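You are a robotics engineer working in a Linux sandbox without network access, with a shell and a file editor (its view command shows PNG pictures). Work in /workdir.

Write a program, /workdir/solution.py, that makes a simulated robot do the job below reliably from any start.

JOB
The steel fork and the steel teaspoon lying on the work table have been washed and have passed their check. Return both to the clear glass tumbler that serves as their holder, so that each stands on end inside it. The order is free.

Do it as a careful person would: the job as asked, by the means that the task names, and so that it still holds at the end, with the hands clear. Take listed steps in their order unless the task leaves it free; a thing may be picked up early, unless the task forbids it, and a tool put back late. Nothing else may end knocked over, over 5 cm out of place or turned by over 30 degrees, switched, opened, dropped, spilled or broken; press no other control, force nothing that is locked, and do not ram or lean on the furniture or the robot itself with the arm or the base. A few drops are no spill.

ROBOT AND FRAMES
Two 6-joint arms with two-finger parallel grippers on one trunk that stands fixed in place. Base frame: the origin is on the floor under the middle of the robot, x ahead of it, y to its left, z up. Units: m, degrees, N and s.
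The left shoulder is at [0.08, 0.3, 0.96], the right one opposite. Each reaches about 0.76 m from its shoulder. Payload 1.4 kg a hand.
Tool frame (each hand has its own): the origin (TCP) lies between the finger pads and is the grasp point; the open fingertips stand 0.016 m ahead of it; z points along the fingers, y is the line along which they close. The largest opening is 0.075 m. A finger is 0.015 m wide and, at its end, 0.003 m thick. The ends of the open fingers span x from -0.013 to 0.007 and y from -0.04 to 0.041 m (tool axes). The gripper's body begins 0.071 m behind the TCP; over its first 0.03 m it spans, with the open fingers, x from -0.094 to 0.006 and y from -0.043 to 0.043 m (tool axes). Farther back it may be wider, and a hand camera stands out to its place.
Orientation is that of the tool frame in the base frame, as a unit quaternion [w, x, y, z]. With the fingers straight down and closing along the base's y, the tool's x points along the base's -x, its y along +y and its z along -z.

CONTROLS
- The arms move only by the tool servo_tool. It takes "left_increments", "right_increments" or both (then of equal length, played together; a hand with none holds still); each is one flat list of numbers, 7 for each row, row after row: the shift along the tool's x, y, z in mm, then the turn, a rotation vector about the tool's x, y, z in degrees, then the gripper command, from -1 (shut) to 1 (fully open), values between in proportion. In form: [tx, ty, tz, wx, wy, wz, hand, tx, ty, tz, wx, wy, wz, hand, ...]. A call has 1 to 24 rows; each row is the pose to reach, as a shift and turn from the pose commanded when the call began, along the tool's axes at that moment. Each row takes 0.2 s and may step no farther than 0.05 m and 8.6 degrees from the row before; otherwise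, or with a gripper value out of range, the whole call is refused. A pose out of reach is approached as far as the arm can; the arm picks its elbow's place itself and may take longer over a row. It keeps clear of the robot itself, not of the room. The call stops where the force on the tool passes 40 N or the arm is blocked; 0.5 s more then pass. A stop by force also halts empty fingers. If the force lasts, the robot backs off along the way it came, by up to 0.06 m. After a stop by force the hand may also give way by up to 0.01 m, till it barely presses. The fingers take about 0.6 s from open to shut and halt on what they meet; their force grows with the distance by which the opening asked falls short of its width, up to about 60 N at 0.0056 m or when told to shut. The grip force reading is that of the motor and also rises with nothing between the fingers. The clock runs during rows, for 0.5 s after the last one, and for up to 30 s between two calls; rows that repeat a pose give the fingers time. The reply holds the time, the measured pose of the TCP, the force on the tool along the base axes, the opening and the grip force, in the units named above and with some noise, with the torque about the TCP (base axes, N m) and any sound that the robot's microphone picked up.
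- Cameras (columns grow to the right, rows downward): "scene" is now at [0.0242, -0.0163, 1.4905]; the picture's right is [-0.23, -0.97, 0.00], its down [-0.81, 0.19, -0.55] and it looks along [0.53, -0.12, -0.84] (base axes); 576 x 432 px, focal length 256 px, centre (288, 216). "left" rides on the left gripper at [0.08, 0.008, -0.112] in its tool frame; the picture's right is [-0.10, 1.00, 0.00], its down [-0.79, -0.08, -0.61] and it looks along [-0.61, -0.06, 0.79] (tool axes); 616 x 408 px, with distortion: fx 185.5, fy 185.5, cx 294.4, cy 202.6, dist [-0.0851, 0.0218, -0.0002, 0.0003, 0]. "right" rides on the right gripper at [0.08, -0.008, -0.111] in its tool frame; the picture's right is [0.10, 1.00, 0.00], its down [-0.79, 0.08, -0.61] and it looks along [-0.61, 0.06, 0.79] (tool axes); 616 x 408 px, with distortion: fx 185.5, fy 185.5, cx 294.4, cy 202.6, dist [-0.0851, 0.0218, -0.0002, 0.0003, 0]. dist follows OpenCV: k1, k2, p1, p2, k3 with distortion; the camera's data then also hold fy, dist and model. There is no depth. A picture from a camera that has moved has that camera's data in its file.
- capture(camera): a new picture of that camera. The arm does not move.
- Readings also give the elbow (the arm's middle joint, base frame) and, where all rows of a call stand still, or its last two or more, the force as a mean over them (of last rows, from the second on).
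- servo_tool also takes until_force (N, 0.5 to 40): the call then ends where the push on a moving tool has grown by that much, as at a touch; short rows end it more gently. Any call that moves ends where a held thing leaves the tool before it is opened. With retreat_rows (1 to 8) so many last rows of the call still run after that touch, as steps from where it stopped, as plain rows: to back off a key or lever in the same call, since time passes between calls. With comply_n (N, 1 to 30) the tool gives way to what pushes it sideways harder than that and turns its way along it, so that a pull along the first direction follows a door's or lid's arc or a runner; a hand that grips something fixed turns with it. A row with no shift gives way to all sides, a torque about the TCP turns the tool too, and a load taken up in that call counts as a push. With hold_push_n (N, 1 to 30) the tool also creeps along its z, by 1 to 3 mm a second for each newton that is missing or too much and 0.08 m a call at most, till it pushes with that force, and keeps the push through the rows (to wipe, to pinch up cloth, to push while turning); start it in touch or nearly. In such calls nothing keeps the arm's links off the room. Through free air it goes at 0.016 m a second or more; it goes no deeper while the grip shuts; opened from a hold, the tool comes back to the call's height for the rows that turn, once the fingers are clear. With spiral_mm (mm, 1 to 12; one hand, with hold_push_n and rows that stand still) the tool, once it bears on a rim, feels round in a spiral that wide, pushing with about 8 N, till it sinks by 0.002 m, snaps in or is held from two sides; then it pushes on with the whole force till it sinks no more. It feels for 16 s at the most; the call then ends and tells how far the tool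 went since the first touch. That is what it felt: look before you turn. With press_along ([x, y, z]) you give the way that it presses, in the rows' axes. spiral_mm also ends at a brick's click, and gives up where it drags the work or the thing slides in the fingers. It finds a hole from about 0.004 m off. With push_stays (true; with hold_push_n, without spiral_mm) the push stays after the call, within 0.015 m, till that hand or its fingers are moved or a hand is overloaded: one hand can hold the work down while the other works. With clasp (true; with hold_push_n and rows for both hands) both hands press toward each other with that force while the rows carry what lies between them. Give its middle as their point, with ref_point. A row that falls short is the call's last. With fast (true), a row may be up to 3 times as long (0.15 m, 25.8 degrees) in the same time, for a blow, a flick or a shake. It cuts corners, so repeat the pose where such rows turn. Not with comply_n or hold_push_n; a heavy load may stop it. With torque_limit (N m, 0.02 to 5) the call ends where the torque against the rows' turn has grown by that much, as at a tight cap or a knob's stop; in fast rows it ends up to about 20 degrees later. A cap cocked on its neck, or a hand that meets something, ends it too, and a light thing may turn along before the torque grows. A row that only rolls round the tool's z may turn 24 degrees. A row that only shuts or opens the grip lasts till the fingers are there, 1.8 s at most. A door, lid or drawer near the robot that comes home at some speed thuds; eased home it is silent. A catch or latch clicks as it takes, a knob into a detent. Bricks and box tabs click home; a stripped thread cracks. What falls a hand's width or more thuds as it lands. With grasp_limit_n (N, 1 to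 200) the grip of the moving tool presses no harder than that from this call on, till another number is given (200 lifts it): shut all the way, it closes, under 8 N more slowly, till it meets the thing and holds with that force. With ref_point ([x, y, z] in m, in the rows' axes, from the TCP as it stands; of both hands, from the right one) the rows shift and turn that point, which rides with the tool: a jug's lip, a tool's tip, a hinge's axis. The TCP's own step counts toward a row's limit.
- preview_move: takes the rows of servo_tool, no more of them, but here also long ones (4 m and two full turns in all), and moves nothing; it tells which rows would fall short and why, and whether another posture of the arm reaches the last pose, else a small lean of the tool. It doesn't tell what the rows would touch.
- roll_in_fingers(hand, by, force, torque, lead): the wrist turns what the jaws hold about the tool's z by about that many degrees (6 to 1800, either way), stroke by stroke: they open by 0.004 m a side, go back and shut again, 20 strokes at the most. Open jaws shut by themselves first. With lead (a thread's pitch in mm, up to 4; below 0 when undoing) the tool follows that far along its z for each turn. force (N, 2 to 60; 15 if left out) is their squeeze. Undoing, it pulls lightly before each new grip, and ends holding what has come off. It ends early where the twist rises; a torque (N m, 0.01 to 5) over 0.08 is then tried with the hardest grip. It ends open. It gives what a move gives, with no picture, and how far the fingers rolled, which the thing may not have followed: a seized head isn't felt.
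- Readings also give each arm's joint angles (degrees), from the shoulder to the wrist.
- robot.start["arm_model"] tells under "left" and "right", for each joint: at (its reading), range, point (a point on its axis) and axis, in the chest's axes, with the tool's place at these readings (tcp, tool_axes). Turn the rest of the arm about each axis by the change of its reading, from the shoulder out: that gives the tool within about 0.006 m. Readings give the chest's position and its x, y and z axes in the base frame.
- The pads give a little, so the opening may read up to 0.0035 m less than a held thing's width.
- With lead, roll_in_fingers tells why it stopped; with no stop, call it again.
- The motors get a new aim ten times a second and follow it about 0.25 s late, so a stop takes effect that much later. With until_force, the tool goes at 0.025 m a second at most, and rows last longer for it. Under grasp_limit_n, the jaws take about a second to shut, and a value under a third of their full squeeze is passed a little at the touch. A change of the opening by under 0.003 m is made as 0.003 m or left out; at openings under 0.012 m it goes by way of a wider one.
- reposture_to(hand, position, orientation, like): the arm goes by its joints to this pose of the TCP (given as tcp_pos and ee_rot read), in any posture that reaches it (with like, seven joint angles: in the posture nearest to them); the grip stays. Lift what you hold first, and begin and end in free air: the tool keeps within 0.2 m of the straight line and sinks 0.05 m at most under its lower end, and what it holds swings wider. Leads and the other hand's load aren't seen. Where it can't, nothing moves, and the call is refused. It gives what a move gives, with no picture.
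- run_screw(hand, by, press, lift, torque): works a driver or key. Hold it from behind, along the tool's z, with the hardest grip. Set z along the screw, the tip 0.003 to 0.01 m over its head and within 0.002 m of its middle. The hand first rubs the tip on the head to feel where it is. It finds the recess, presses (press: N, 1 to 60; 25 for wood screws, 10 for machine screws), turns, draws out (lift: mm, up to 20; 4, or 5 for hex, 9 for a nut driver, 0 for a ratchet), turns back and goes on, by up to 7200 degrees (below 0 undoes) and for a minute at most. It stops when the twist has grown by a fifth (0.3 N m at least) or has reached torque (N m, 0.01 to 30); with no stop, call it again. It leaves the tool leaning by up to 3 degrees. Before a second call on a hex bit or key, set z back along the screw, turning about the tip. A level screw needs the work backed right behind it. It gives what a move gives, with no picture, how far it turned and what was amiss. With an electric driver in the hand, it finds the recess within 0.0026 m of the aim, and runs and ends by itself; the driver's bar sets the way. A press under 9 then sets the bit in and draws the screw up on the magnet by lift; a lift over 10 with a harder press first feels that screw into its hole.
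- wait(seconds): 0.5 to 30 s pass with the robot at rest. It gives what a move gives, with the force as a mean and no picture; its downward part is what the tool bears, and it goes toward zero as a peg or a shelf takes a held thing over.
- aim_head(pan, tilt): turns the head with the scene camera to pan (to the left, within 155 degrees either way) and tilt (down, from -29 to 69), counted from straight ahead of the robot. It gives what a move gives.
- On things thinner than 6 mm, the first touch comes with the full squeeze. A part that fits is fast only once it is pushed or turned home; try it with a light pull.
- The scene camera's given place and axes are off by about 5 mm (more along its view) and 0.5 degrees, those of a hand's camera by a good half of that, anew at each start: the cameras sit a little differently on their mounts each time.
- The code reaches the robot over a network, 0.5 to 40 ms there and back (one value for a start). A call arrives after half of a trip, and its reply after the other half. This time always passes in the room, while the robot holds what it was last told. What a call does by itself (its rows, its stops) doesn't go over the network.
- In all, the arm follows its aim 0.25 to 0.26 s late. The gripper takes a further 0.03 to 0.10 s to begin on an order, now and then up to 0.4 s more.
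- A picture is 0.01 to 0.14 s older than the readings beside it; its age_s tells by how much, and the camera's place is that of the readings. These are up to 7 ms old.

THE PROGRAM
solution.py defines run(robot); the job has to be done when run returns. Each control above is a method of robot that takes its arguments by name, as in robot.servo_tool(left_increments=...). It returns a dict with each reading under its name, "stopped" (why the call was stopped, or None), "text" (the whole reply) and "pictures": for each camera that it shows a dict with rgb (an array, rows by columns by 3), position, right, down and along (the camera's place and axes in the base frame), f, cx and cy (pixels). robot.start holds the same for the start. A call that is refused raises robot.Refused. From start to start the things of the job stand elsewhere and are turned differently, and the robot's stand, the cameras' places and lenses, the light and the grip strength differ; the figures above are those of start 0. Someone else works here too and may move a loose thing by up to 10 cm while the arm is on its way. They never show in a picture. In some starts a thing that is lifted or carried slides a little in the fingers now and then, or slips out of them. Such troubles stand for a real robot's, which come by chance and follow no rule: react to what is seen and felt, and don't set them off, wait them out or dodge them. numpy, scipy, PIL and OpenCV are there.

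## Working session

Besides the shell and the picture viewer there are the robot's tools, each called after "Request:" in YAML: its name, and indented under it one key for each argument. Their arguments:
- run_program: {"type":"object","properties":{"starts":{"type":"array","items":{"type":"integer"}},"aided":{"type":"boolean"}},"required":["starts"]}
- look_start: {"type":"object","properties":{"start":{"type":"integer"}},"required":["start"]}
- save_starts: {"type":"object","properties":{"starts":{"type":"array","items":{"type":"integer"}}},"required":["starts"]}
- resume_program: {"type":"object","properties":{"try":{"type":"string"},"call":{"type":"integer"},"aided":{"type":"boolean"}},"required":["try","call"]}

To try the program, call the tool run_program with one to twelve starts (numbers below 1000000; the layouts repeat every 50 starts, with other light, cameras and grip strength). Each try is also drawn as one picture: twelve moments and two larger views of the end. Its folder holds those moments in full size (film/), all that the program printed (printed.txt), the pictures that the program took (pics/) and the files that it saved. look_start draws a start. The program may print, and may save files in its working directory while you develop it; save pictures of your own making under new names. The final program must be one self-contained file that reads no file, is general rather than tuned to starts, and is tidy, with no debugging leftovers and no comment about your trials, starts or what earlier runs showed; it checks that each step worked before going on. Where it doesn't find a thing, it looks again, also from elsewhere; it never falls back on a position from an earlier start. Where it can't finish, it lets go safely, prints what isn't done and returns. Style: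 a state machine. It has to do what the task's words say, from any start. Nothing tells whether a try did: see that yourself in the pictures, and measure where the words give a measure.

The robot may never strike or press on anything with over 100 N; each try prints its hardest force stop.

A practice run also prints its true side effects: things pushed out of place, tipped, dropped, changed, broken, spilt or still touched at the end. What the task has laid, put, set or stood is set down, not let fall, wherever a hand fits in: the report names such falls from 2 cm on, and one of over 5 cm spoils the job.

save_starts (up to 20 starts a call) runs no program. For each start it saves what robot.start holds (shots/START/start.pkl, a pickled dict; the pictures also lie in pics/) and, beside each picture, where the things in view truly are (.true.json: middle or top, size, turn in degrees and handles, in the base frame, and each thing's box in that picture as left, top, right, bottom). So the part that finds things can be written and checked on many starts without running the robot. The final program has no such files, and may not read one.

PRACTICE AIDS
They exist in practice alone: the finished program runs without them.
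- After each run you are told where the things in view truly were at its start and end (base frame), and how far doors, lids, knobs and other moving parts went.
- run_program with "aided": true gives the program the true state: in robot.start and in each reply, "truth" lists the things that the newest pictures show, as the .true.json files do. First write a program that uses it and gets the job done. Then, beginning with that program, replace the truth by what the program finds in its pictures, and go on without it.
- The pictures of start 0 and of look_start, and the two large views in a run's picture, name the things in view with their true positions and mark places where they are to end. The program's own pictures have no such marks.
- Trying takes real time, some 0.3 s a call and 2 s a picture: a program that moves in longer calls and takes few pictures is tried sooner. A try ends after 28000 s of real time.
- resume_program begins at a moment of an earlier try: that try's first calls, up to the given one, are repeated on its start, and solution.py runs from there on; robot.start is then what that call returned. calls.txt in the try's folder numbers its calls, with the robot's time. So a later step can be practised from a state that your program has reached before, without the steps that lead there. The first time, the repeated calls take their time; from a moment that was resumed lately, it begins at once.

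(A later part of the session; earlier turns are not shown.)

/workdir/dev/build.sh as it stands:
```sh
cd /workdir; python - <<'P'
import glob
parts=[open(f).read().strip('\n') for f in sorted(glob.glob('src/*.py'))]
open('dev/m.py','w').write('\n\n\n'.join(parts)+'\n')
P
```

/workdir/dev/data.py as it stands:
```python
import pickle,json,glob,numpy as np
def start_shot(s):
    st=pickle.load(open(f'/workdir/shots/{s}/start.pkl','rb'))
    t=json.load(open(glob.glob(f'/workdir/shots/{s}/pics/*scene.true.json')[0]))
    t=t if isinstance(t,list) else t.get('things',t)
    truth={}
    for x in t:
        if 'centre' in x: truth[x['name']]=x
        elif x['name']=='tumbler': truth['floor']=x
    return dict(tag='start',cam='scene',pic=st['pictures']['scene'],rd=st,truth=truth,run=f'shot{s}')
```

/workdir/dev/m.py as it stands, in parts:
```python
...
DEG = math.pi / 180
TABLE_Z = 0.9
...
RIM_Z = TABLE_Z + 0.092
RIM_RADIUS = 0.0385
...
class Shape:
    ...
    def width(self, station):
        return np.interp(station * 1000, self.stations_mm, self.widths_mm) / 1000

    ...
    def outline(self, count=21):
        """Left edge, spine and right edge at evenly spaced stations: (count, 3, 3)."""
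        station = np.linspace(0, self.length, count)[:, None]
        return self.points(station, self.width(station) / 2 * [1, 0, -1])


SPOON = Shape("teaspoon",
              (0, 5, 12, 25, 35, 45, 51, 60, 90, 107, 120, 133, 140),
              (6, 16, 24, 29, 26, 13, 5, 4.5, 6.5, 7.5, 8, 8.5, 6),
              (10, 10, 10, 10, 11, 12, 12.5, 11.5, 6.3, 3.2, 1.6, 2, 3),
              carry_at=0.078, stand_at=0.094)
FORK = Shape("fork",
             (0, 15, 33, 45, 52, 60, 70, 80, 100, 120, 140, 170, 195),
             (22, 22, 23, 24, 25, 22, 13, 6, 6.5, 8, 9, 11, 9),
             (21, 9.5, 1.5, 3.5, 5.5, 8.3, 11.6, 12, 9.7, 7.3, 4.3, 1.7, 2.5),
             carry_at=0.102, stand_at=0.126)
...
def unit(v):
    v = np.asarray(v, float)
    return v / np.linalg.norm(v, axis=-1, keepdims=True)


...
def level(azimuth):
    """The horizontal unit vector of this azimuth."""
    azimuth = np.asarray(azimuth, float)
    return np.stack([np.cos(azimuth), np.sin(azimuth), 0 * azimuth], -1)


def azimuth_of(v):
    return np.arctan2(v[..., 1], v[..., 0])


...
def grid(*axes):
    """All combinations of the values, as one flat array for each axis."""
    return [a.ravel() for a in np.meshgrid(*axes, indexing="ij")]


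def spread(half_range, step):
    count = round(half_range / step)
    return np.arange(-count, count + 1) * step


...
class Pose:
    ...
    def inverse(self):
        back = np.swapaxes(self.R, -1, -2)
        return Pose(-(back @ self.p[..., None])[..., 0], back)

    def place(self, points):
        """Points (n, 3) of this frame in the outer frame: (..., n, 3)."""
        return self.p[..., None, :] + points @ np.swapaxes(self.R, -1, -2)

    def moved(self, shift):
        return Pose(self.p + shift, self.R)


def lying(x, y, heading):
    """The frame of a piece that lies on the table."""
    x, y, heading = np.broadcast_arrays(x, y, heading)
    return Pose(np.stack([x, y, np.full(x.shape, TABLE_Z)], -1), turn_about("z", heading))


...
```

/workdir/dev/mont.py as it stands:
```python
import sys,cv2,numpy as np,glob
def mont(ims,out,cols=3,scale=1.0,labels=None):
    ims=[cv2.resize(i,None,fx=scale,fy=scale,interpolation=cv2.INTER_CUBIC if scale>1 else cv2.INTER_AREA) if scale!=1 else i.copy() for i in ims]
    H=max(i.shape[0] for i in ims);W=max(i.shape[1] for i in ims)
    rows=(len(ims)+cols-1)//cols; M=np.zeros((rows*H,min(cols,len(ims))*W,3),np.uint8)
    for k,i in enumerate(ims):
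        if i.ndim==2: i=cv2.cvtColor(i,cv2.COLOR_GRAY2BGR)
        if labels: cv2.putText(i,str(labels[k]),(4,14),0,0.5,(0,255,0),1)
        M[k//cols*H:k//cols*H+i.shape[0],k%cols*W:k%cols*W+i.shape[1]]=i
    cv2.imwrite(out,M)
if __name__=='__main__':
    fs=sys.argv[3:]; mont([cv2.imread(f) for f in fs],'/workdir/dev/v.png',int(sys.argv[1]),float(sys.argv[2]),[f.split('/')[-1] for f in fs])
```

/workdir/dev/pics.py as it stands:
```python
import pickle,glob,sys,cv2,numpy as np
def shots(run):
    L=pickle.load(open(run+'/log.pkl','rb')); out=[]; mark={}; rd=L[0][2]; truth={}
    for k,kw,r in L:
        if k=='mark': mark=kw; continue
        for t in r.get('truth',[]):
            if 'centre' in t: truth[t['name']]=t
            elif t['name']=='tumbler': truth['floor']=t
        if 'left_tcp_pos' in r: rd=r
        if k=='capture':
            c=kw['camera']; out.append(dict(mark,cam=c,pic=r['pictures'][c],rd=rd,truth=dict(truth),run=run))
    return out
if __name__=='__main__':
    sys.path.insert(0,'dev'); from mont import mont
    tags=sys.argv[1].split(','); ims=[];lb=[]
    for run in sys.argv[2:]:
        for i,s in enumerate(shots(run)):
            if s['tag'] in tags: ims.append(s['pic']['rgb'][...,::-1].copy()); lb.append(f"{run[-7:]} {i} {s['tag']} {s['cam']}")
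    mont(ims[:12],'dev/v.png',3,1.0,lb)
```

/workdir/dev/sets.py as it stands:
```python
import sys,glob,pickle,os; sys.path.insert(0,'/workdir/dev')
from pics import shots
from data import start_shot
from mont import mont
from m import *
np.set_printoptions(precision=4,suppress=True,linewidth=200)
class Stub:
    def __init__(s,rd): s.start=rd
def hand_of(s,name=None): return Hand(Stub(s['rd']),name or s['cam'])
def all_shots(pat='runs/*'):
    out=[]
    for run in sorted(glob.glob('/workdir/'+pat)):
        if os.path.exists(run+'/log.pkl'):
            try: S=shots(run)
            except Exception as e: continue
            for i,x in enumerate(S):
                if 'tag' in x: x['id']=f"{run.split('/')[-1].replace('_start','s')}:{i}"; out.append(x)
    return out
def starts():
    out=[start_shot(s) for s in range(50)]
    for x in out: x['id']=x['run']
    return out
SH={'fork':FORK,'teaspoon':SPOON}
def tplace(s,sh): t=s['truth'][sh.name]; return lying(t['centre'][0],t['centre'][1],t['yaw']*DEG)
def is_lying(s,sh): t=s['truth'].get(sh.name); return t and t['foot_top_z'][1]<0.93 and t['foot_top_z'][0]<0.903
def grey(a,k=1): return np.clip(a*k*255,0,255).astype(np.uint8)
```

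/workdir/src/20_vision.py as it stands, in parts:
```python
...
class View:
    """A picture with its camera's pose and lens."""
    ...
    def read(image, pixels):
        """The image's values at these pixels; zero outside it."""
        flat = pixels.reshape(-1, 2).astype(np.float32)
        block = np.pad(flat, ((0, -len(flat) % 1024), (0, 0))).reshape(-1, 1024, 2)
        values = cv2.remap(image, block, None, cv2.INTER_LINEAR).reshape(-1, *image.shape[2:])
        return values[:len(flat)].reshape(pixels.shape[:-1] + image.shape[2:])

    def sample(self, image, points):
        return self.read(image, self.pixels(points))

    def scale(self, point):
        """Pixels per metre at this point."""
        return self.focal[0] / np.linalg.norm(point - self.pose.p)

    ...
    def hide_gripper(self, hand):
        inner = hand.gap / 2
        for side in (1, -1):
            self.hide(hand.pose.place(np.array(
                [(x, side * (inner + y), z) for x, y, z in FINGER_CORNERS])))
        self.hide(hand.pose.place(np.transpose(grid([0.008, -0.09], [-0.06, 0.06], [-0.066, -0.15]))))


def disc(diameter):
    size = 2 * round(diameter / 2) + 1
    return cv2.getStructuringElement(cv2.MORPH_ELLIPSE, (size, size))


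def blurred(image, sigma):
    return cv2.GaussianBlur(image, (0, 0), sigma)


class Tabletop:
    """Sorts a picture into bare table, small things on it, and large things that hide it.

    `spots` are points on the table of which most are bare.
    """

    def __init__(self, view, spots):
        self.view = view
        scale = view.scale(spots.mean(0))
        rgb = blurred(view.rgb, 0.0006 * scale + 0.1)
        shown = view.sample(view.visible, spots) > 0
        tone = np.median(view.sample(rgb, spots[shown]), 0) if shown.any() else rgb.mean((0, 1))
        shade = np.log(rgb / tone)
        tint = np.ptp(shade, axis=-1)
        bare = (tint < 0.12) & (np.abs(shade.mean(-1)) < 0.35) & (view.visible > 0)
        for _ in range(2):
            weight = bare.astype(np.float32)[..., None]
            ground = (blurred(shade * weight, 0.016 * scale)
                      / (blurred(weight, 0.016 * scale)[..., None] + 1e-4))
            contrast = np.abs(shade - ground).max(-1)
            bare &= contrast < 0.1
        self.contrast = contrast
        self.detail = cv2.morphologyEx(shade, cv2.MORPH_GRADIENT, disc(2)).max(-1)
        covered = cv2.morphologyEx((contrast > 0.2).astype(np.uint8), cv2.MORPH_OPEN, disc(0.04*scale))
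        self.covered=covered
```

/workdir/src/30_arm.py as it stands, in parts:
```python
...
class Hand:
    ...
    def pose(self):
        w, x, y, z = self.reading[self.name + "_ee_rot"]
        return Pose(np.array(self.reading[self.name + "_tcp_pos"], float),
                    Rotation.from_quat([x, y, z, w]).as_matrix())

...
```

View /workdir/dev/v.png

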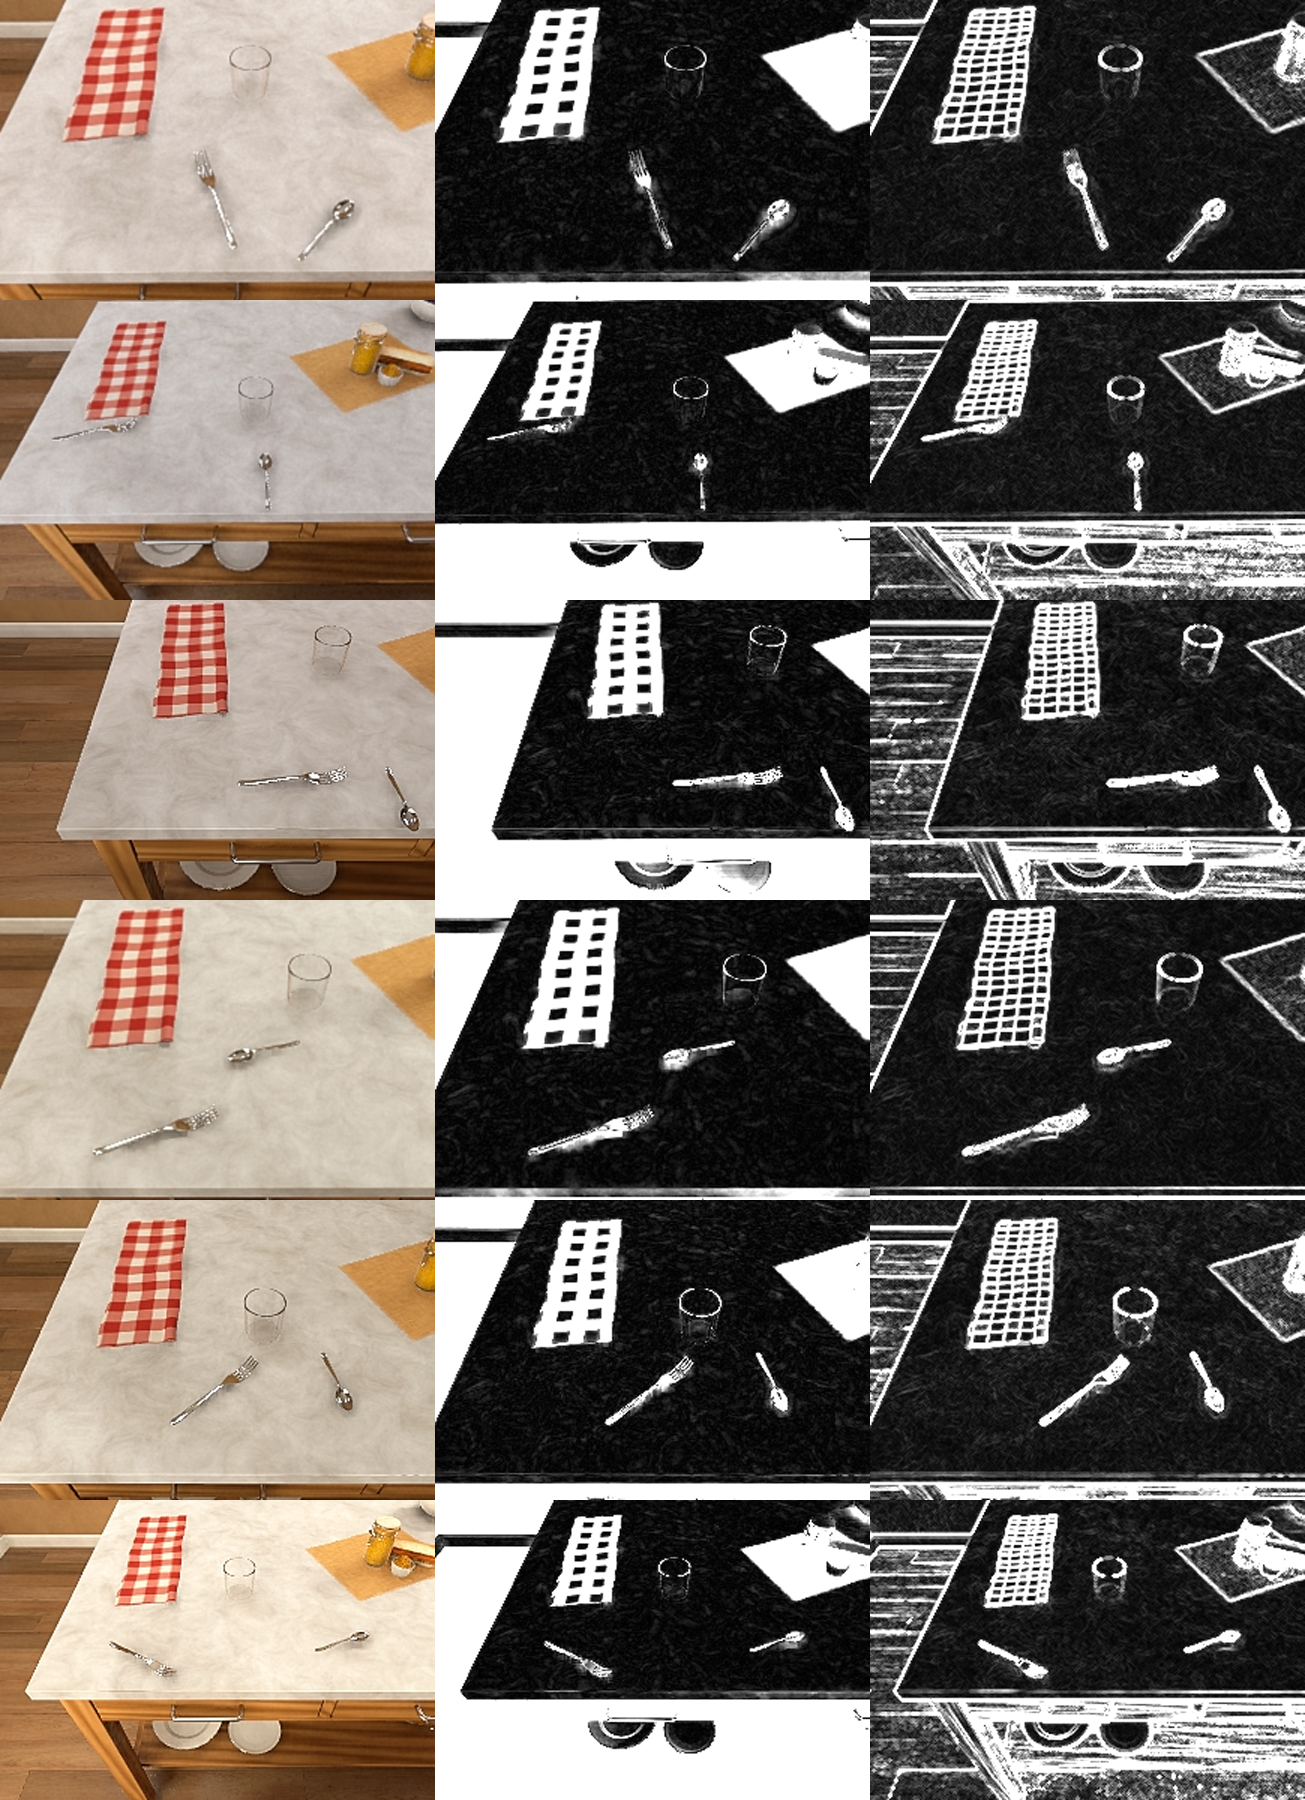

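```bash
cd /workdir && python - <<'E'
s=open('src/20_vision.py').read()
s=s[:s.index('def disc(')]
s+='''def disc(diameter):
    size = 2 * round(diameter / 2) + 1
    return cv2.getStructuringElement(cv2.MORPH_ELLIPSE, (size, size))


def blurred(image, sigma):
    return cv2.GaussianBlur(image, (0, 0), sigma)


def climb(score, seeds, steps, climbers=12):
    """Improve the best of the seeds (rows of parameters); returns the winner and its score."""
    values = np.concatenate([score(part) for part in np.array_split(seeds, len(seeds) // 2000 + 1)])
    points = seeds[np.argsort(-values)[:climbers]]
    moves = np.transpose(grid(*[(0, -1, 1)] * len(steps))) * steps
    for size in (1, 1, 1, 1, 0.5, 0.5, 0.5, 0.25, 0.25):
        trials = points[:, None] + size * moves
        values = score(trials.reshape(-1, len(steps))).reshape(len(points), -1)
        points = trials[np.arange(len(points)), values.argmax(1)]
    return points[values.max(1).argmax()], values.max()


class Tabletop:
    """Sorts a picture into bare table, glinting steel and large things that hide the table.

    `spots` are points on the table of which most are bare.
    """

    def __init__(self, view, spots):
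        self.view = view
        self.scale = scale = view.scale(spots.mean(0))
        rgb = blurred(view.rgb, 0.0006 * scale + 0.1)
        shown = view.sample(view.visible, spots) > 0
        tone = np.median(view.sample(rgb, spots[shown]), 0) if shown.any() else rgb.mean((0, 1))
        shade = np.log(rgb / tone)
        bare = (np.ptp(shade, axis=-1) < 0.12) & (np.abs(shade[..., 1]) < 0.35) & (view.visible > 0)
        for _ in range(2):
            weight = bare.astype(np.float32)
            ground = (blurred(shade * weight[..., None], 0.016 * scale)
                      / (blurred(weight, 0.016 * scale)[..., None] + 1e-4))
            contrast = np.abs(shade - ground).max(-1)
            bare &= contrast < 0.1
        detail = cv2.morphologyEx(shade, cv2.MORPH_GRADIENT, disc(2)).max(-1)

        plain = ((contrast < 0.2) | (view.visible == 0)).astype(np.uint8)
        _, labels, stats, _ = cv2.connectedComponentsWithStats(plain, connectivity=4)
        wide = (stats[:, cv2.CC_STAT_AREA] > (0.12 * scale) ** 2)[labels] & (plain > 0)
        covered = cv2.morphologyEx((~wide).astype(np.uint8), cv2.MORPH_OPEN, disc(0.05 * scale))
        self.known = view.visible * (1 - cv2.dilate(covered, disc(4)))
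        self.steel = (0.4 * np.clip((contrast - 0.04) / 0.25, 0, 1)
                      + 0.6 * np.clip((detail - 0.05) / 0.25, 0, 1))

    def scorer(self, shape):
        """A function that tells, from -1 to 1, how well poses of this shape fit the picture."""
        station = np.arange(0.002, shape.length, 0.004)[:, None]
        half, margin = shape.width(station) / 2, 0.003 + 1.5 / self.scale
        inside = shape.points(station, half * [-0.8, 0, 0.8]).reshape(-1, 3)
        ends = np.array([-margin, -2 * margin, shape.length + margin, shape.length + 2 * margin])
        outside = np.r_[shape.points(station, (half + margin) * [-1, 1]).reshape(-1, 3),
                        shape.points(ends[:, None], shape.width(ends[:, None]) * [-0.3, 0, 0.3]
                                     ).reshape(-1, 3)]
        signs = ((self.steel - 0.3) / 0.7 * self.known).astype(np.float32)
        strays = (self.steel * self.known).astype(np.float32)

        def score(poses):
            return (self.view.sample(signs, poses.place(inside)).mean(-1)
                    - self.view.sample(strays, poses.place(outside)).mean(-1))

        return score

    def find_lying(self, shape, spots):
        """The best fit of a lying piece with its middle near one of the spots, and its score."""
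        marked = self.view.sample(cv2.dilate(self.steel * self.known, disc(2)), spots) > 0.3
        if not marked.any():
            return None, 0.0
        index, heading = grid(np.flatnonzero(marked), np.arange(0, 360, 6) * DEG)
        seeds = np.c_[spots[index, :2], heading]
        spine = shape.points(np.linspace(0.006, shape.length - 0.006, 10))
        along = self.view.sample(cv2.dilate(self.steel * self.known, disc(2)),
                                 lying(*seeds.T).place(spine)).mean(-1)
        seeds = seeds[np.argsort(-along)[:4000]]
        score = self.scorer(shape)
        best, value = climb(lambda rows: score(lying(*rows.T)), seeds, [0.002, 0.002, 1.5 * DEG])
        return lying(*best), value

    def explain(self, points):
        """Keep what has been recognised along these points from being taken for something else."""
        line = self.view.pixels(points).round().astype(np.int32)
        cv2.polylines(self.known, [line], False, 0, round(0.02 * self.scale) + 2)


def table_spots(centre, half_x, half_y, step):
    x, y = grid(spread(half_x, step), spread(half_y, step))
    return np.c_[centre[0] + x, centre[1] + y, np.full(len(x), TABLE_Z)]


def ring(count):
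    return RIM_RADIUS * level(np.arange(count) * math.tau / count)


def rim_scorer(view, width):
    """A function that tells, from 0 to 1, how much of each ring shows as a thin dark line."""
    light = blurred(np.log(view.rgb[..., :2].mean(-1)), 0.6)

    def score(rings):
        pixels = view.pixels(rings)
        tangent = np.roll(pixels, 1, -2) - np.roll(pixels, -1, -2)
        across = width * unit(tangent[..., ::-1] * [1, -1] + 1e-9)
        line, one, other = (view.read(light, pixels + side * across) for side in (0, 1, -1))
        depth = np.minimum(one, other) - line
        return np.tanh(np.maximum(depth, -0.01) / 0.08).mean(-1)

    return score


def find_rim(view, spots):
    """The best fit of the rim over one of the spots, and its score."""
    score, circle = rim_scorer(view, 2.0), ring(32)

    def centres(rows):
        return np.c_[rows, np.full(len(rows), RIM_Z)]

    best, value = climb(lambda rows: score(centres(rows)[:, None] + circle), spots[:, :2],
                        [0.0015, 0.0015])
    return np.r_[best, RIM_Z], value
'''
open('src/20_vision.py','w').write(s)
E
sh dev/build.sh; cd dev; cat > t13.py <<'E'
from sets import *
import time
A=starts()+[x for x in all_shots('runs/01[3]*') if x['tag']=='survey']
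for s in A:
    t0=time.time(); v=View(s['pic']); g,val=find_rim(v,table_spots((0.65,0),0.3,0.42,0.003)); t1=time.time()
    tg=np.array(s['truth']['floor']['top']) if 'floor' in s['truth'] else g*0
    T=Tabletop(v,table_spots((0.57,0),0.1,0.25,0.01)); out=''
    sp=table_spots((0.55,0),0.28,0.48,0.003)
    for sh in (FORK,SPOON):
        pl,sc=T.find_lying(sh,sp)
        if is_lying(s,sh):
            tp=tplace(s,sh); d=tp.inverse()@pl; out+=f" | {sh.name} {sc:.2f} d {d.p[0]*1000:4.0f} {d.p[1]*1000:4.0f} {azimuth_of(d.R[:,0])/DEG:4.0f}"
        else: out+=f" | {sh.name} {sc:.2f} absent"
        if sh is FORK: T.explain(pl.place(sh.points(np.linspace(0,sh.length,9))))
    print(s['id'],f"rim {val:.2f}",((g-tg)[:2]*1000).round(),out,f'{t1-t0:.1f} {time.time()-t1:.1f}s')
E
python t13.py
```

```text
shot0 rim 0.87 [17.  5.]  | fork 0.74 d  -16    4   -0 | teaspoon 0.41 d  -25  308 -114 0.2 0.7s
shot1 rim 0.81 [-23.   5.]  | fork 0.57 d  -14    7    0 | teaspoon 0.67 d  -11   -5    0 0.2 0.5s
shot2 rim 0.96 [ 7. -0.]  | fork 0.57 d   -3    3    0 | teaspoon 0.61 d   -1   -3    0 0.2 0.5s
shot3 rim 0.87 [12. -1.]  | fork 0.68 d    0    8   -1 | teaspoon 0.65 d   -3  -12   -0 0.2 0.7s
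shot4 rim 0.90 [-5. -3.]  | fork 0.65 d   -3   -6    1 | teaspoon 0.74 d    3   -3    1 0.2 0.5s
shot5 rim 0.91 [13.  3.]  | fork 0.79 d    2   11    0 | teaspoon 0.85 d  -12   -1   -0 0.2 0.5s
shot6 rim 0.75 [4. 1.]  | fork 0.56 d  -11    2   -1 | teaspoon 0.57 d    4   -3   -1 0.2 0.6s
shot7 rim 0.80 [10. -7.]  | fork 0.68 d   -0    8   -1 | teaspoon 0.75 d   10    2   -1 0.2 0.5s
shot8 rim 0.71 [11.  7.]  | fork 0.72 d    8   -0   -0 | teaspoon 0.64 d   -1    7   -1 0.2 0.5s
shot9 rim 0.83 [-8. -2.]  | fork 0.71 d   -4    8    1 | teaspoon 0.83 d    6    7   -0 0.2 0.7s
shot10 rim 0.90 [-5. -7.]  | fork 0.80 d   -7   -1   -1 | teaspoon 0.72 d   -2    4   -1 0.2 0.5s
shot11 rim 0.92 [-1.  3.]  | fork 0.74 d   -7    4    0 | teaspoon 0.87 d    7    1    0 0.2 0.5s
shot12 rim 0.81 [-5.  9.]  | fork 0.75 d    1   -8   -1 | teaspoon 0.74 d    9   -3    0 0.2 0.6s
shot13 rim 0.74 [-7. -2.]  | fork 0.65 d   -2   -0   -0 | teaspoon 0.66 d   -2   -1   -0 0.2 0.5s
shot14 rim 0.74 [-18.  -2.]  | fork 0.71 d   -9    6    0 | teaspoon 0.80 d   10  -10    0 0.2 0.5s
shot15 rim 0.71 [-12.   6.]  | fork 0.72 d   -3   -6   -0 | teaspoon 0.61 d   -2    9    1 0.2 0.5s
shot16 rim 0.75 [-3. -0.]  | fork 0.72 d   -1    4    1 | teaspoon 0.74 d   -1    1    0 0.2 0.4s
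shot17 rim 0.84 [-13.  -8.]  | fork 0.83 d   -7    1   -1 | teaspoon 0.78 d   -8    4   -1 0.2 0.5s
shot18 rim 0.76 [-9. -3.]  | fork 0.69 d   -9   -1   -0 | teaspoon 0.79 d   -7   -4   -1 0.2 0.5s
shot19 rim 0.98 [-7. -4.]  | fork 0.78 d   -6    7   -0 | teaspoon 0.77 d    9    2   -0 0.2 0.5s
shot20 rim 0.79 [5. 0.]  | fork 0.42 d  348 -234   75 | teaspoon 0.41 d  151  382  -88 0.2 0.4s
shot21 rim 0.96 [-4. -2.]  | fork 0.76 d   -1    3   -0 | teaspoon 0.74 d    3   -1    0 0.2 0.6s
shot22 rim 0.86 [-6. -3.]  | fork 0.78 d   -3    4    0 | teaspoon 0.43 d -178  -85   16 0.2 0.7s
shot23 rim 0.95 [0. 2.]  | fork 0.70 d   -3   -4    0 | teaspoon 0.83 d    1    1    1 0.2 0.5s
shot24 rim 0.87 [4. 2.]  | fork 0.67 d   -3   -6   -1 | teaspoon 0.64 d    1    1   -0 0.2 0.4s
shot25 rim 0.84 [-6. -4.]  | fork 0.64 d   -2    4    0 | teaspoon 0.69 d    2   -2   -0 0.2 0.5s
shot26 rim 0.90 [-0. -1.]  | fork 0.70 d   -5    1   -0 | teaspoon 0.76 d    5   -4    1 0.2 0.5s
shot27 rim 0.75 [5. 9.]  | fork 0.84 d   -6   -5    1 | teaspoon 0.80 d    2  -10    0 0.2 0.5s
shot28 rim 0.81 [-3.  1.]  | fork 0.79 d   -2   -2   -0 | teaspoon 0.55 d   -2   -1   -0 0.2 0.3s
shot29 rim 0.75 [-15.  -2.]  | fork 0.56 d    8   -4   -1 | teaspoon 0.75 d    8   -3   -0 0.2 0.5s
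shot30 rim 0.81 [-4.  5.]  | fork 0.68 d   -6    2   -1 | teaspoon 0.80 d    5   -2   -0 0.2 0.5s
shot31 rim 0.73 [-7.  6.]  | fork 0.71 d   -5   -1   -0 | teaspoon 0.79 d   -3   -7   -1 0.2 0.4s
shot32 rim 0.84 [ 0. -4.]  | fork 0.65 d    4   -1   -1 | teaspoon 0.83 d    4    2   -0 0.2 0.7s
shot33 rim 0.77 [1. 7.]  | fork 0.72 d   -8   -4   -1 | teaspoon 0.55 d   -1   -6   -0 0.2 0.5s
shot34 rim 0.67 [ 1. -4.]  | fork 0.70 d   -6   -3   -1 | teaspoon 0.78 d    2    1   -1 0.2 0.6s
shot35 rim 0.78 [-10.   1.]  | fork 0.79 d   -5    1    0 | teaspoon 0.80 d   -7   -4   -1 0.2 0.6s
shot36 rim 0.58 [-6.  5.]  | fork 0.68 d   -3    5    0 | teaspoon 0.73 d   -4    1   -0 0.2 0.5s
shot37 rim 0.89 [-4. -5.]  | fork 0.73 d    2    2   -0 | teaspoon 0.78 d    2   -3   -1 0.2 0.6s
shot38 rim 0.91 [-9. -4.]  | fork 0.71 d    2    5    1 | teaspoon 0.76 d    2   -1    0 0.2 0.6s
shot39 rim 0.87 [-2. -5.]  | fork 0.71 d    2   -6   -1 | teaspoon 0.70 d    2    2    1 0.2 0.5s
shot40 rim 0.83 [-5. -1.]  | fork 0.77 d   -3   -3    0 | teaspoon 0.68 d   -1   -3    0 0.2 0.5s
shot41 rim 0.77 [-7.  5.]  | fork 0.58 d    3    9    1 | teaspoon 0.73 d   -5    5    2 0.2 0.6s
shot42 rim 0.58 [20.  5.]  | fork 0.62 d   -2  -17    0 | teaspoon 0.71 d   15    7    1 0.2 0.4s
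shot43 rim 0.82 [0. 6.]  | fork 0.71 d    3    2    1 | teaspoon 0.43 d   -7    6    1 0.2 0.5s
shot44 rim 0.70 [ 4. -7.]  | fork 0.53 d  -11   -0   -0 | teaspoon 0.56 d   -2   -8   -0 0.2 0.5s
shot45 rim 0.87 [ 9. -7.]  | fork 0.73 d   -3   -9    1 | teaspoon 0.84 d   -3    9   -0 0.2 0.6s
shot46 rim 0.86 [2. 3.]  | fork 0.43 d   -1   -2    1 | teaspoon 0.79 d   -4   -1    0 0.2 0.5s
shot47 rim 0.87 [12.  0.]  | fork 0.76 d   -8    4    0 | teaspoon 0.86 d   -8    5    0 0.2 0.6s
shot48 rim 0.81 [ 2. -4.]  | fork 0.78 d   -2    4   -0 | teaspoon 0.77 d   -1   -5   -0 0.2 0.5s
shot49 rim 0.96 [17.  3.]  | fork 0.41 d -238 -437  -59 | teaspoon 0.33 d -387  535  -24 0.2 0.4s
013s1:0 rim 0.80 [-23.   5.]  | fork 0.62 d  -13    6    0 | teaspoon 0.65 d  -12   -5   -0 0.2 0.5s
013s1:2 rim 0.83 [-23.   5.]  | fork 0.63 d  -13    7    0 | teaspoon 0.66 d  -12   -5    1 0.2 0.4s
013s1:11 rim 0.74 [-23.   5.]  | fork 0.63 d  -13    7    0 | teaspoon 0.28 absent 0.2 0.4s
013s20:0 rim 0.78 [4. 0.]  | fork 0.57 d   -0    0   -2 | teaspoon 0.71 d    3   -2    0 0.2 0.6s
013s20:3 rim 0.81 [4. 0.]  | fork 0.60 d    0    0   -1 | teaspoon 0.76 d   -2   -4    2 0.2 0.5s
013s20:12 rim 0.82 [3. 1.]  | fork 0.60 d    0    0   -1 | teaspoon 0.50 absent 0.2 0.5s
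013s20:15 rim 0.85 [4. 1.]  | fork 0.68 d   -1   -0   -0 | teaspoon 0.50 absent 0.2 0.5s
013s28:0 rim 0.86 [-2. -0.]  | fork 0.79 d   -2   -2   -0 | teaspoon 0.87 d    2    1    1 0.2 0.5s
013s28:9 rim 0.81 [-2.  3.]  | fork 0.79 d   -2   -2   -0 | teaspoon 0.35 absent 0.2 0.5s
013s3:0 rim 0.84 [13. -1.]  | fork 0.67 d    1    8   -1 | teaspoon 0.76 d   -4  -11   -1 0.2 0.5s
013s3:3 rim 0.86 [13. -1.]  | fork 0.67 d    3    9   -0 | teaspoon 0.72 d   -4   -7    0 0.2 0.5s
013s3:12 rim 0.77 [14. -1.]  | fork 0.67 d    2    8   -1 | teaspoon 0.63 absent 0.2 0.5s
013s3:15 rim 0.78 [13. -1.]  | fork 0.63 d  274  411  -97 | teaspoon 0.49 absent 0.2 0.4s
013s5:0 rim 0.90 [12.  6.]  | fork 0.77 d    2   12    0 | teaspoon 0.83 d  -10   -3   -0 0.2 0.6s
013s5:3 rim 0.91 [12.  7.]  | fork 0.77 d    2   12    0 | teaspoon 0.82 d  -11    3   -1 0.2 0.5s
013s5:6 rim 0.91 [12.  7.]  | fork 0.77 d    2   12    0 | teaspoon 0.84 d  -11   -1   -0 0.2 0.5s
013s5:15 rim 0.87 [12.  7.]  | fork 0.77 d    2   12    0 | teaspoon 0.57 absent 0.2 0.6s
013s5:17 rim 0.88 [12.  7.]  | fork 0.72 d    1   12   -1 | teaspoon 0.56 absent 0.2 0.6s
013s5:20 rim 0.88 [12.  7.]  | fork 0.79 d   -9   10   -1 | teaspoon 0.56 absent 0.2 0.5s
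013s5:23 rim 0.88 [12.  7.]  | fork 0.76 d   -7   10   -1 | teaspoon 0.55 absent 0.2 0.5s
013s7:0 rim 0.80 [10. -9.]  | fork 0.74 d    1    9   -1 | teaspoon 0.76 d   11    3    0 0.2 0.6s
013s7:9 rim 0.79 [10. -9.]  | fork 0.74 d    1    9   -1 | teaspoon 0.50 absent 0.2 0.5s
```

```bash
cd /workdir/dev; cat >> sets.py <<'E'
def draw(im,v,pts,col,k=1,off=(0,0)):
    p=((v.pixels(pts)+0.5-off)*k*16).astype(np.int32); cv2.polylines(im,[p],False,col,1,cv2.LINE_AA,4)
def outl(sh,pl):
    o=sh.outline(40); return pl.place(np.r_[o[:,0],o[::-1,2],o[:1,0]])
E
cat > t14.py <<'E'
from sets import *
ids=sys.argv[1:]
A=[x for x in starts()+all_shots('runs/01[3]*') if x['id'] in ids]
ims=[]
for s in A:
    v=View(s['pic']); T=Tabletop(v,table_spots((0.57,0),0.1,0.25,0.01)); sp=table_spots((0.55,0),0.28,0.48,0.003)
    c=v.pixels(np.array([0.55,0,0.9])).astype(int); x0=max(0,c[0]-150); y0=max(0,c[1]-100)
    im=cv2.resize(s['pic']['rgb'][y0:y0+190,x0:x0+300,::-1],None,fx=2,fy=2,interpolation=cv2.INTER_CUBIC)
    ev=cv2.resize(np.where(T.known>0,grey(T.steel),60).astype(np.uint8)[y0:y0+190,x0:x0+300],None,fx=2,fy=2); ev=cv2.cvtColor(ev,8)
    for sh in (FORK,SPOON):
        pl,sc=T.find_lying(sh,sp); draw(ev,v,outl(sh,pl),(0,0,255),2,(x0,y0))
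        if is_lying(s,sh): draw(ev,v,outl(sh,tplace(s,sh)),(0,255,0),2,(x0,y0))
        if sh is FORK: T.explain(pl.place(sh.points(np.linspace(0,sh.length,9))))
    ims+=[im,ev]
mont(ims,'v.png',2,1.0)
E
python t14.py shot0 shot20 shot22 shot49 013s3:15
```

```text
(no output)
```

View /workdir/dev/v.png

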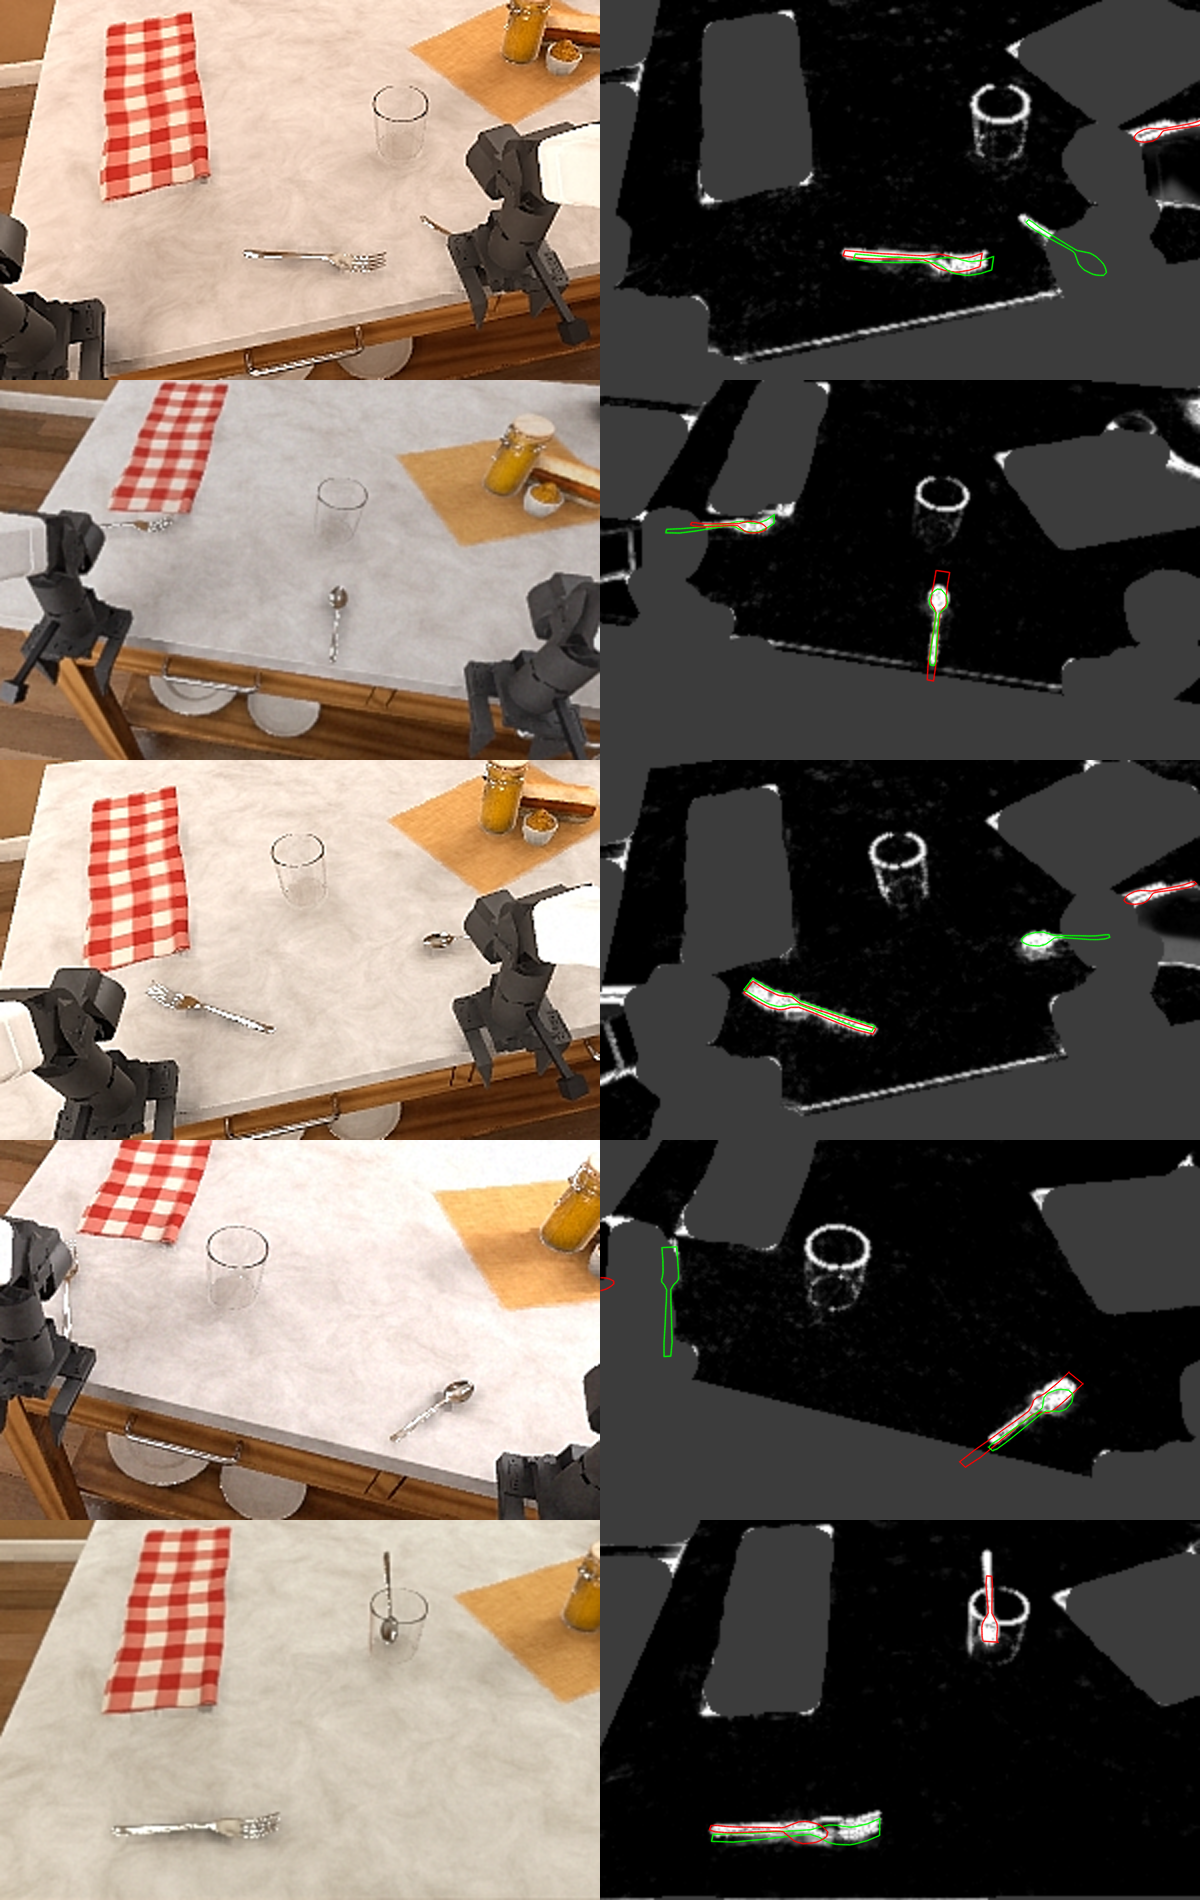

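```bash
cd /workdir && python - <<'E'
s=open('src/20_vision.py').read()
a=s.index('    def scorer(self, shape):'); b=s.index('    def explain(')
s=s[:a]+'''    def scorer(self, shape):
        """A function that tells, up to 1, how well poses of this shape fit the picture."""
        station = np.arange(0.002, shape.length, 0.004)[:, None]
        half, margin = shape.width(station) / 2, 0.003 + 1.5 / self.scale
        inside = shape.points(station, half * [-0.8, 0, 0.8]).reshape(-1, 3)
        beside = shape.points(station, (half + margin) * [-1, 1]).reshape(-1, 3)
        past = margin + np.array([[0], [0.005], [0.01]])
        station = np.r_[-past, shape.length + past]
        beyond = shape.points(station, shape.width(station) * [-0.3, 0, 0.3]).reshape(-1, 3)
        signs = ((self.steel - 0.3) / 0.7 * self.known).astype(np.float32)
        strays = (self.steel * self.known).astype(np.float32)

        def score(poses):
            return (self.view.sample(signs, poses.place(inside)).mean(-1)
                    - self.view.sample(strays, poses.place(beside)).mean(-1)
                    - 0.3 * self.view.sample(strays, poses.place(beyond)).mean(-1))

        return score

    def likely(self, shape, seeds):
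        """Those seeds (x, y, heading) along whose spine the most steel shows."""
        steel = cv2.dilate(self.steel * self.known, disc(0.004 * self.scale))
        spine = shape.points(np.linspace(0.006, shape.length - 0.006, 10))
        along = self.view.sample(steel, lying(*seeds.T).place(spine)).mean(-1)
        return seeds[np.argsort(-along)[:4000]]

    def find_anywhere(self, shape, spots):
        """The best fit of a lying piece with its middle near one of the spots, and its score."""
        marks = self.view.sample(cv2.dilate(self.steel * self.known, disc(2)), spots)
        index, heading = grid(np.argsort(-marks)[:2000], np.arange(0, 360, 6) * DEG)
        score = self.scorer(shape)
        best, value = climb(lambda rows: score(lying(*rows.T)),
                            self.likely(shape, np.c_[spots[index, :2], heading]),
                            [0.002, 0.002, 1.5 * DEG])
        return lying(*best), value

    def find_near(self, shape, place):
        """The best fit near a place, either way round, at a height that may be a little off."""
        along, across, twist, flip = grid(spread(0.048, 0.006), spread(0.045, 0.003),
                                          spread(15, 3) * DEG, [0, math.pi])
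        seeds = np.c_[place.place(np.c_[along, across, 0 * along])[:, :2],
                      azimuth_of(place.R[:, 0]) + twist + flip]
        seeds = np.pad(self.likely(shape, seeds), ((0, 0), (0, 1)))
        score = self.scorer(shape)

        def poses(rows):
            x, y, heading, rise = rows.T
            flat = lying(x, y, heading)
            sight = self.view.pose.p - flat.p
            return flat.moved(sight * (rise / sight[..., 2])[..., None])

        best, value = climb(lambda rows: score(poses(rows)) - (rows[:, 3] / 0.07) ** 2, seeds,
                            [0.002, 0.002, 1.2 * DEG, 0.004], climbers=6)
        return poses(best), value

'''+s[b:]
open('src/20_vision.py','w').write(s)
E
sh dev/build.sh; cd dev; cat > t15.py <<'E'
from sets import *
import time
H=[x for x in all_shots(sys.argv[1]) if x['tag']=='hover' and x['cam']!='scene']
ims=[];lb=[]
for s in H:
    t0=time.time(); v=View(s['pic']); h=hand_of(s); v.hide_gripper(h); sh=SH[s['shape']]; tp=tplace(s,sh)
    T=Tabletop(v,table_spots(tp.p,0.06,0.06,0.01)); pl,sc=T.find_near(sh,tp); d=tp.inverse()@pl
    print(s['id'],sh.name,f'{sc:.2f}',(d.p*1000).round(),round(azimuth_of(d.R[:,0])/DEG),s['truth'][sh.name]['tilt'],'%.1fs'%(time.time()-t0))
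    im=s['pic']['rgb'][...,::-1].copy(); draw(im,v,outl(sh,pl),(0,255,0)); ims.append(im[:280,200:400]); lb.append(s['id'])
k=int(sys.argv[2]) if len(sys.argv)>2 else 0
mont(ims[k:k+24],'v.png',8,1.1,lb[k:])
E
python t15.py 'runs/013*'
```

```text
013s1:1 teaspoon 0.16 [ 2. -2.  5.] 1 13 0.2s
013s1:3 teaspoon 0.35 [ 6. -1.  6.] 1 13 0.2s
013s1:12 fork 0.54 [-16.  -1.  -2.] 2 0 0.2s
013s20:1 teaspoon 0.53 [-0.  6.  8.] -3 0 0.2s
013s20:4 teaspoon 0.58 [ 1. -1.  1.] 0 13 0.2s
013s20:13 fork 0.50 [-1.  7.  4.] 0 0 0.2s
013s20:16 fork 0.45 [-5.  4.  1.] 0 0 0.2s
013s28:1 teaspoon 0.43 [ 1. -6. -2.] -3 0 0.2s
013s28:10 fork 0.37 [-2. -9. -1.] -3 0 0.3s
013s3:1 teaspoon 0.32 [-1. -4. -6.] -4 0 0.2s
013s3:4 teaspoon 0.47 [ 1. -2. -1.] 0 0 0.2s
013s3:13 fork 0.43 [12. -6.  4.] 0 0 0.2s
013s3:16 fork 0.42 [7. 2. 5.] 0 0 0.2s
013s5:1 teaspoon 0.49 [ 1. -4. -2.] -5 0 0.2s
013s5:4 teaspoon 0.48 [ 7. -2.  8.] -4 0 0.2s
013s5:7 teaspoon 0.53 [ 2. -2. -3.] -7 5 0.2s
013s5:16 fork 0.47 [-4.  5.  1.] -4 0 0.2s
013s5:18 fork 0.37 [-9. -1. -3.] 0 0 0.2s
013s5:21 fork 0.34 [-4. -1.  0.] -2 0 0.2s
013s5:24 fork 0.36 [-4. -1. -5.] -2 0 0.2s
013s7:1 teaspoon 0.54 [-4.  4.  6.] 1 0 0.2s
013s7:10 fork 0.32 [-6.  2.  1.] 1 0 0.3s
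```

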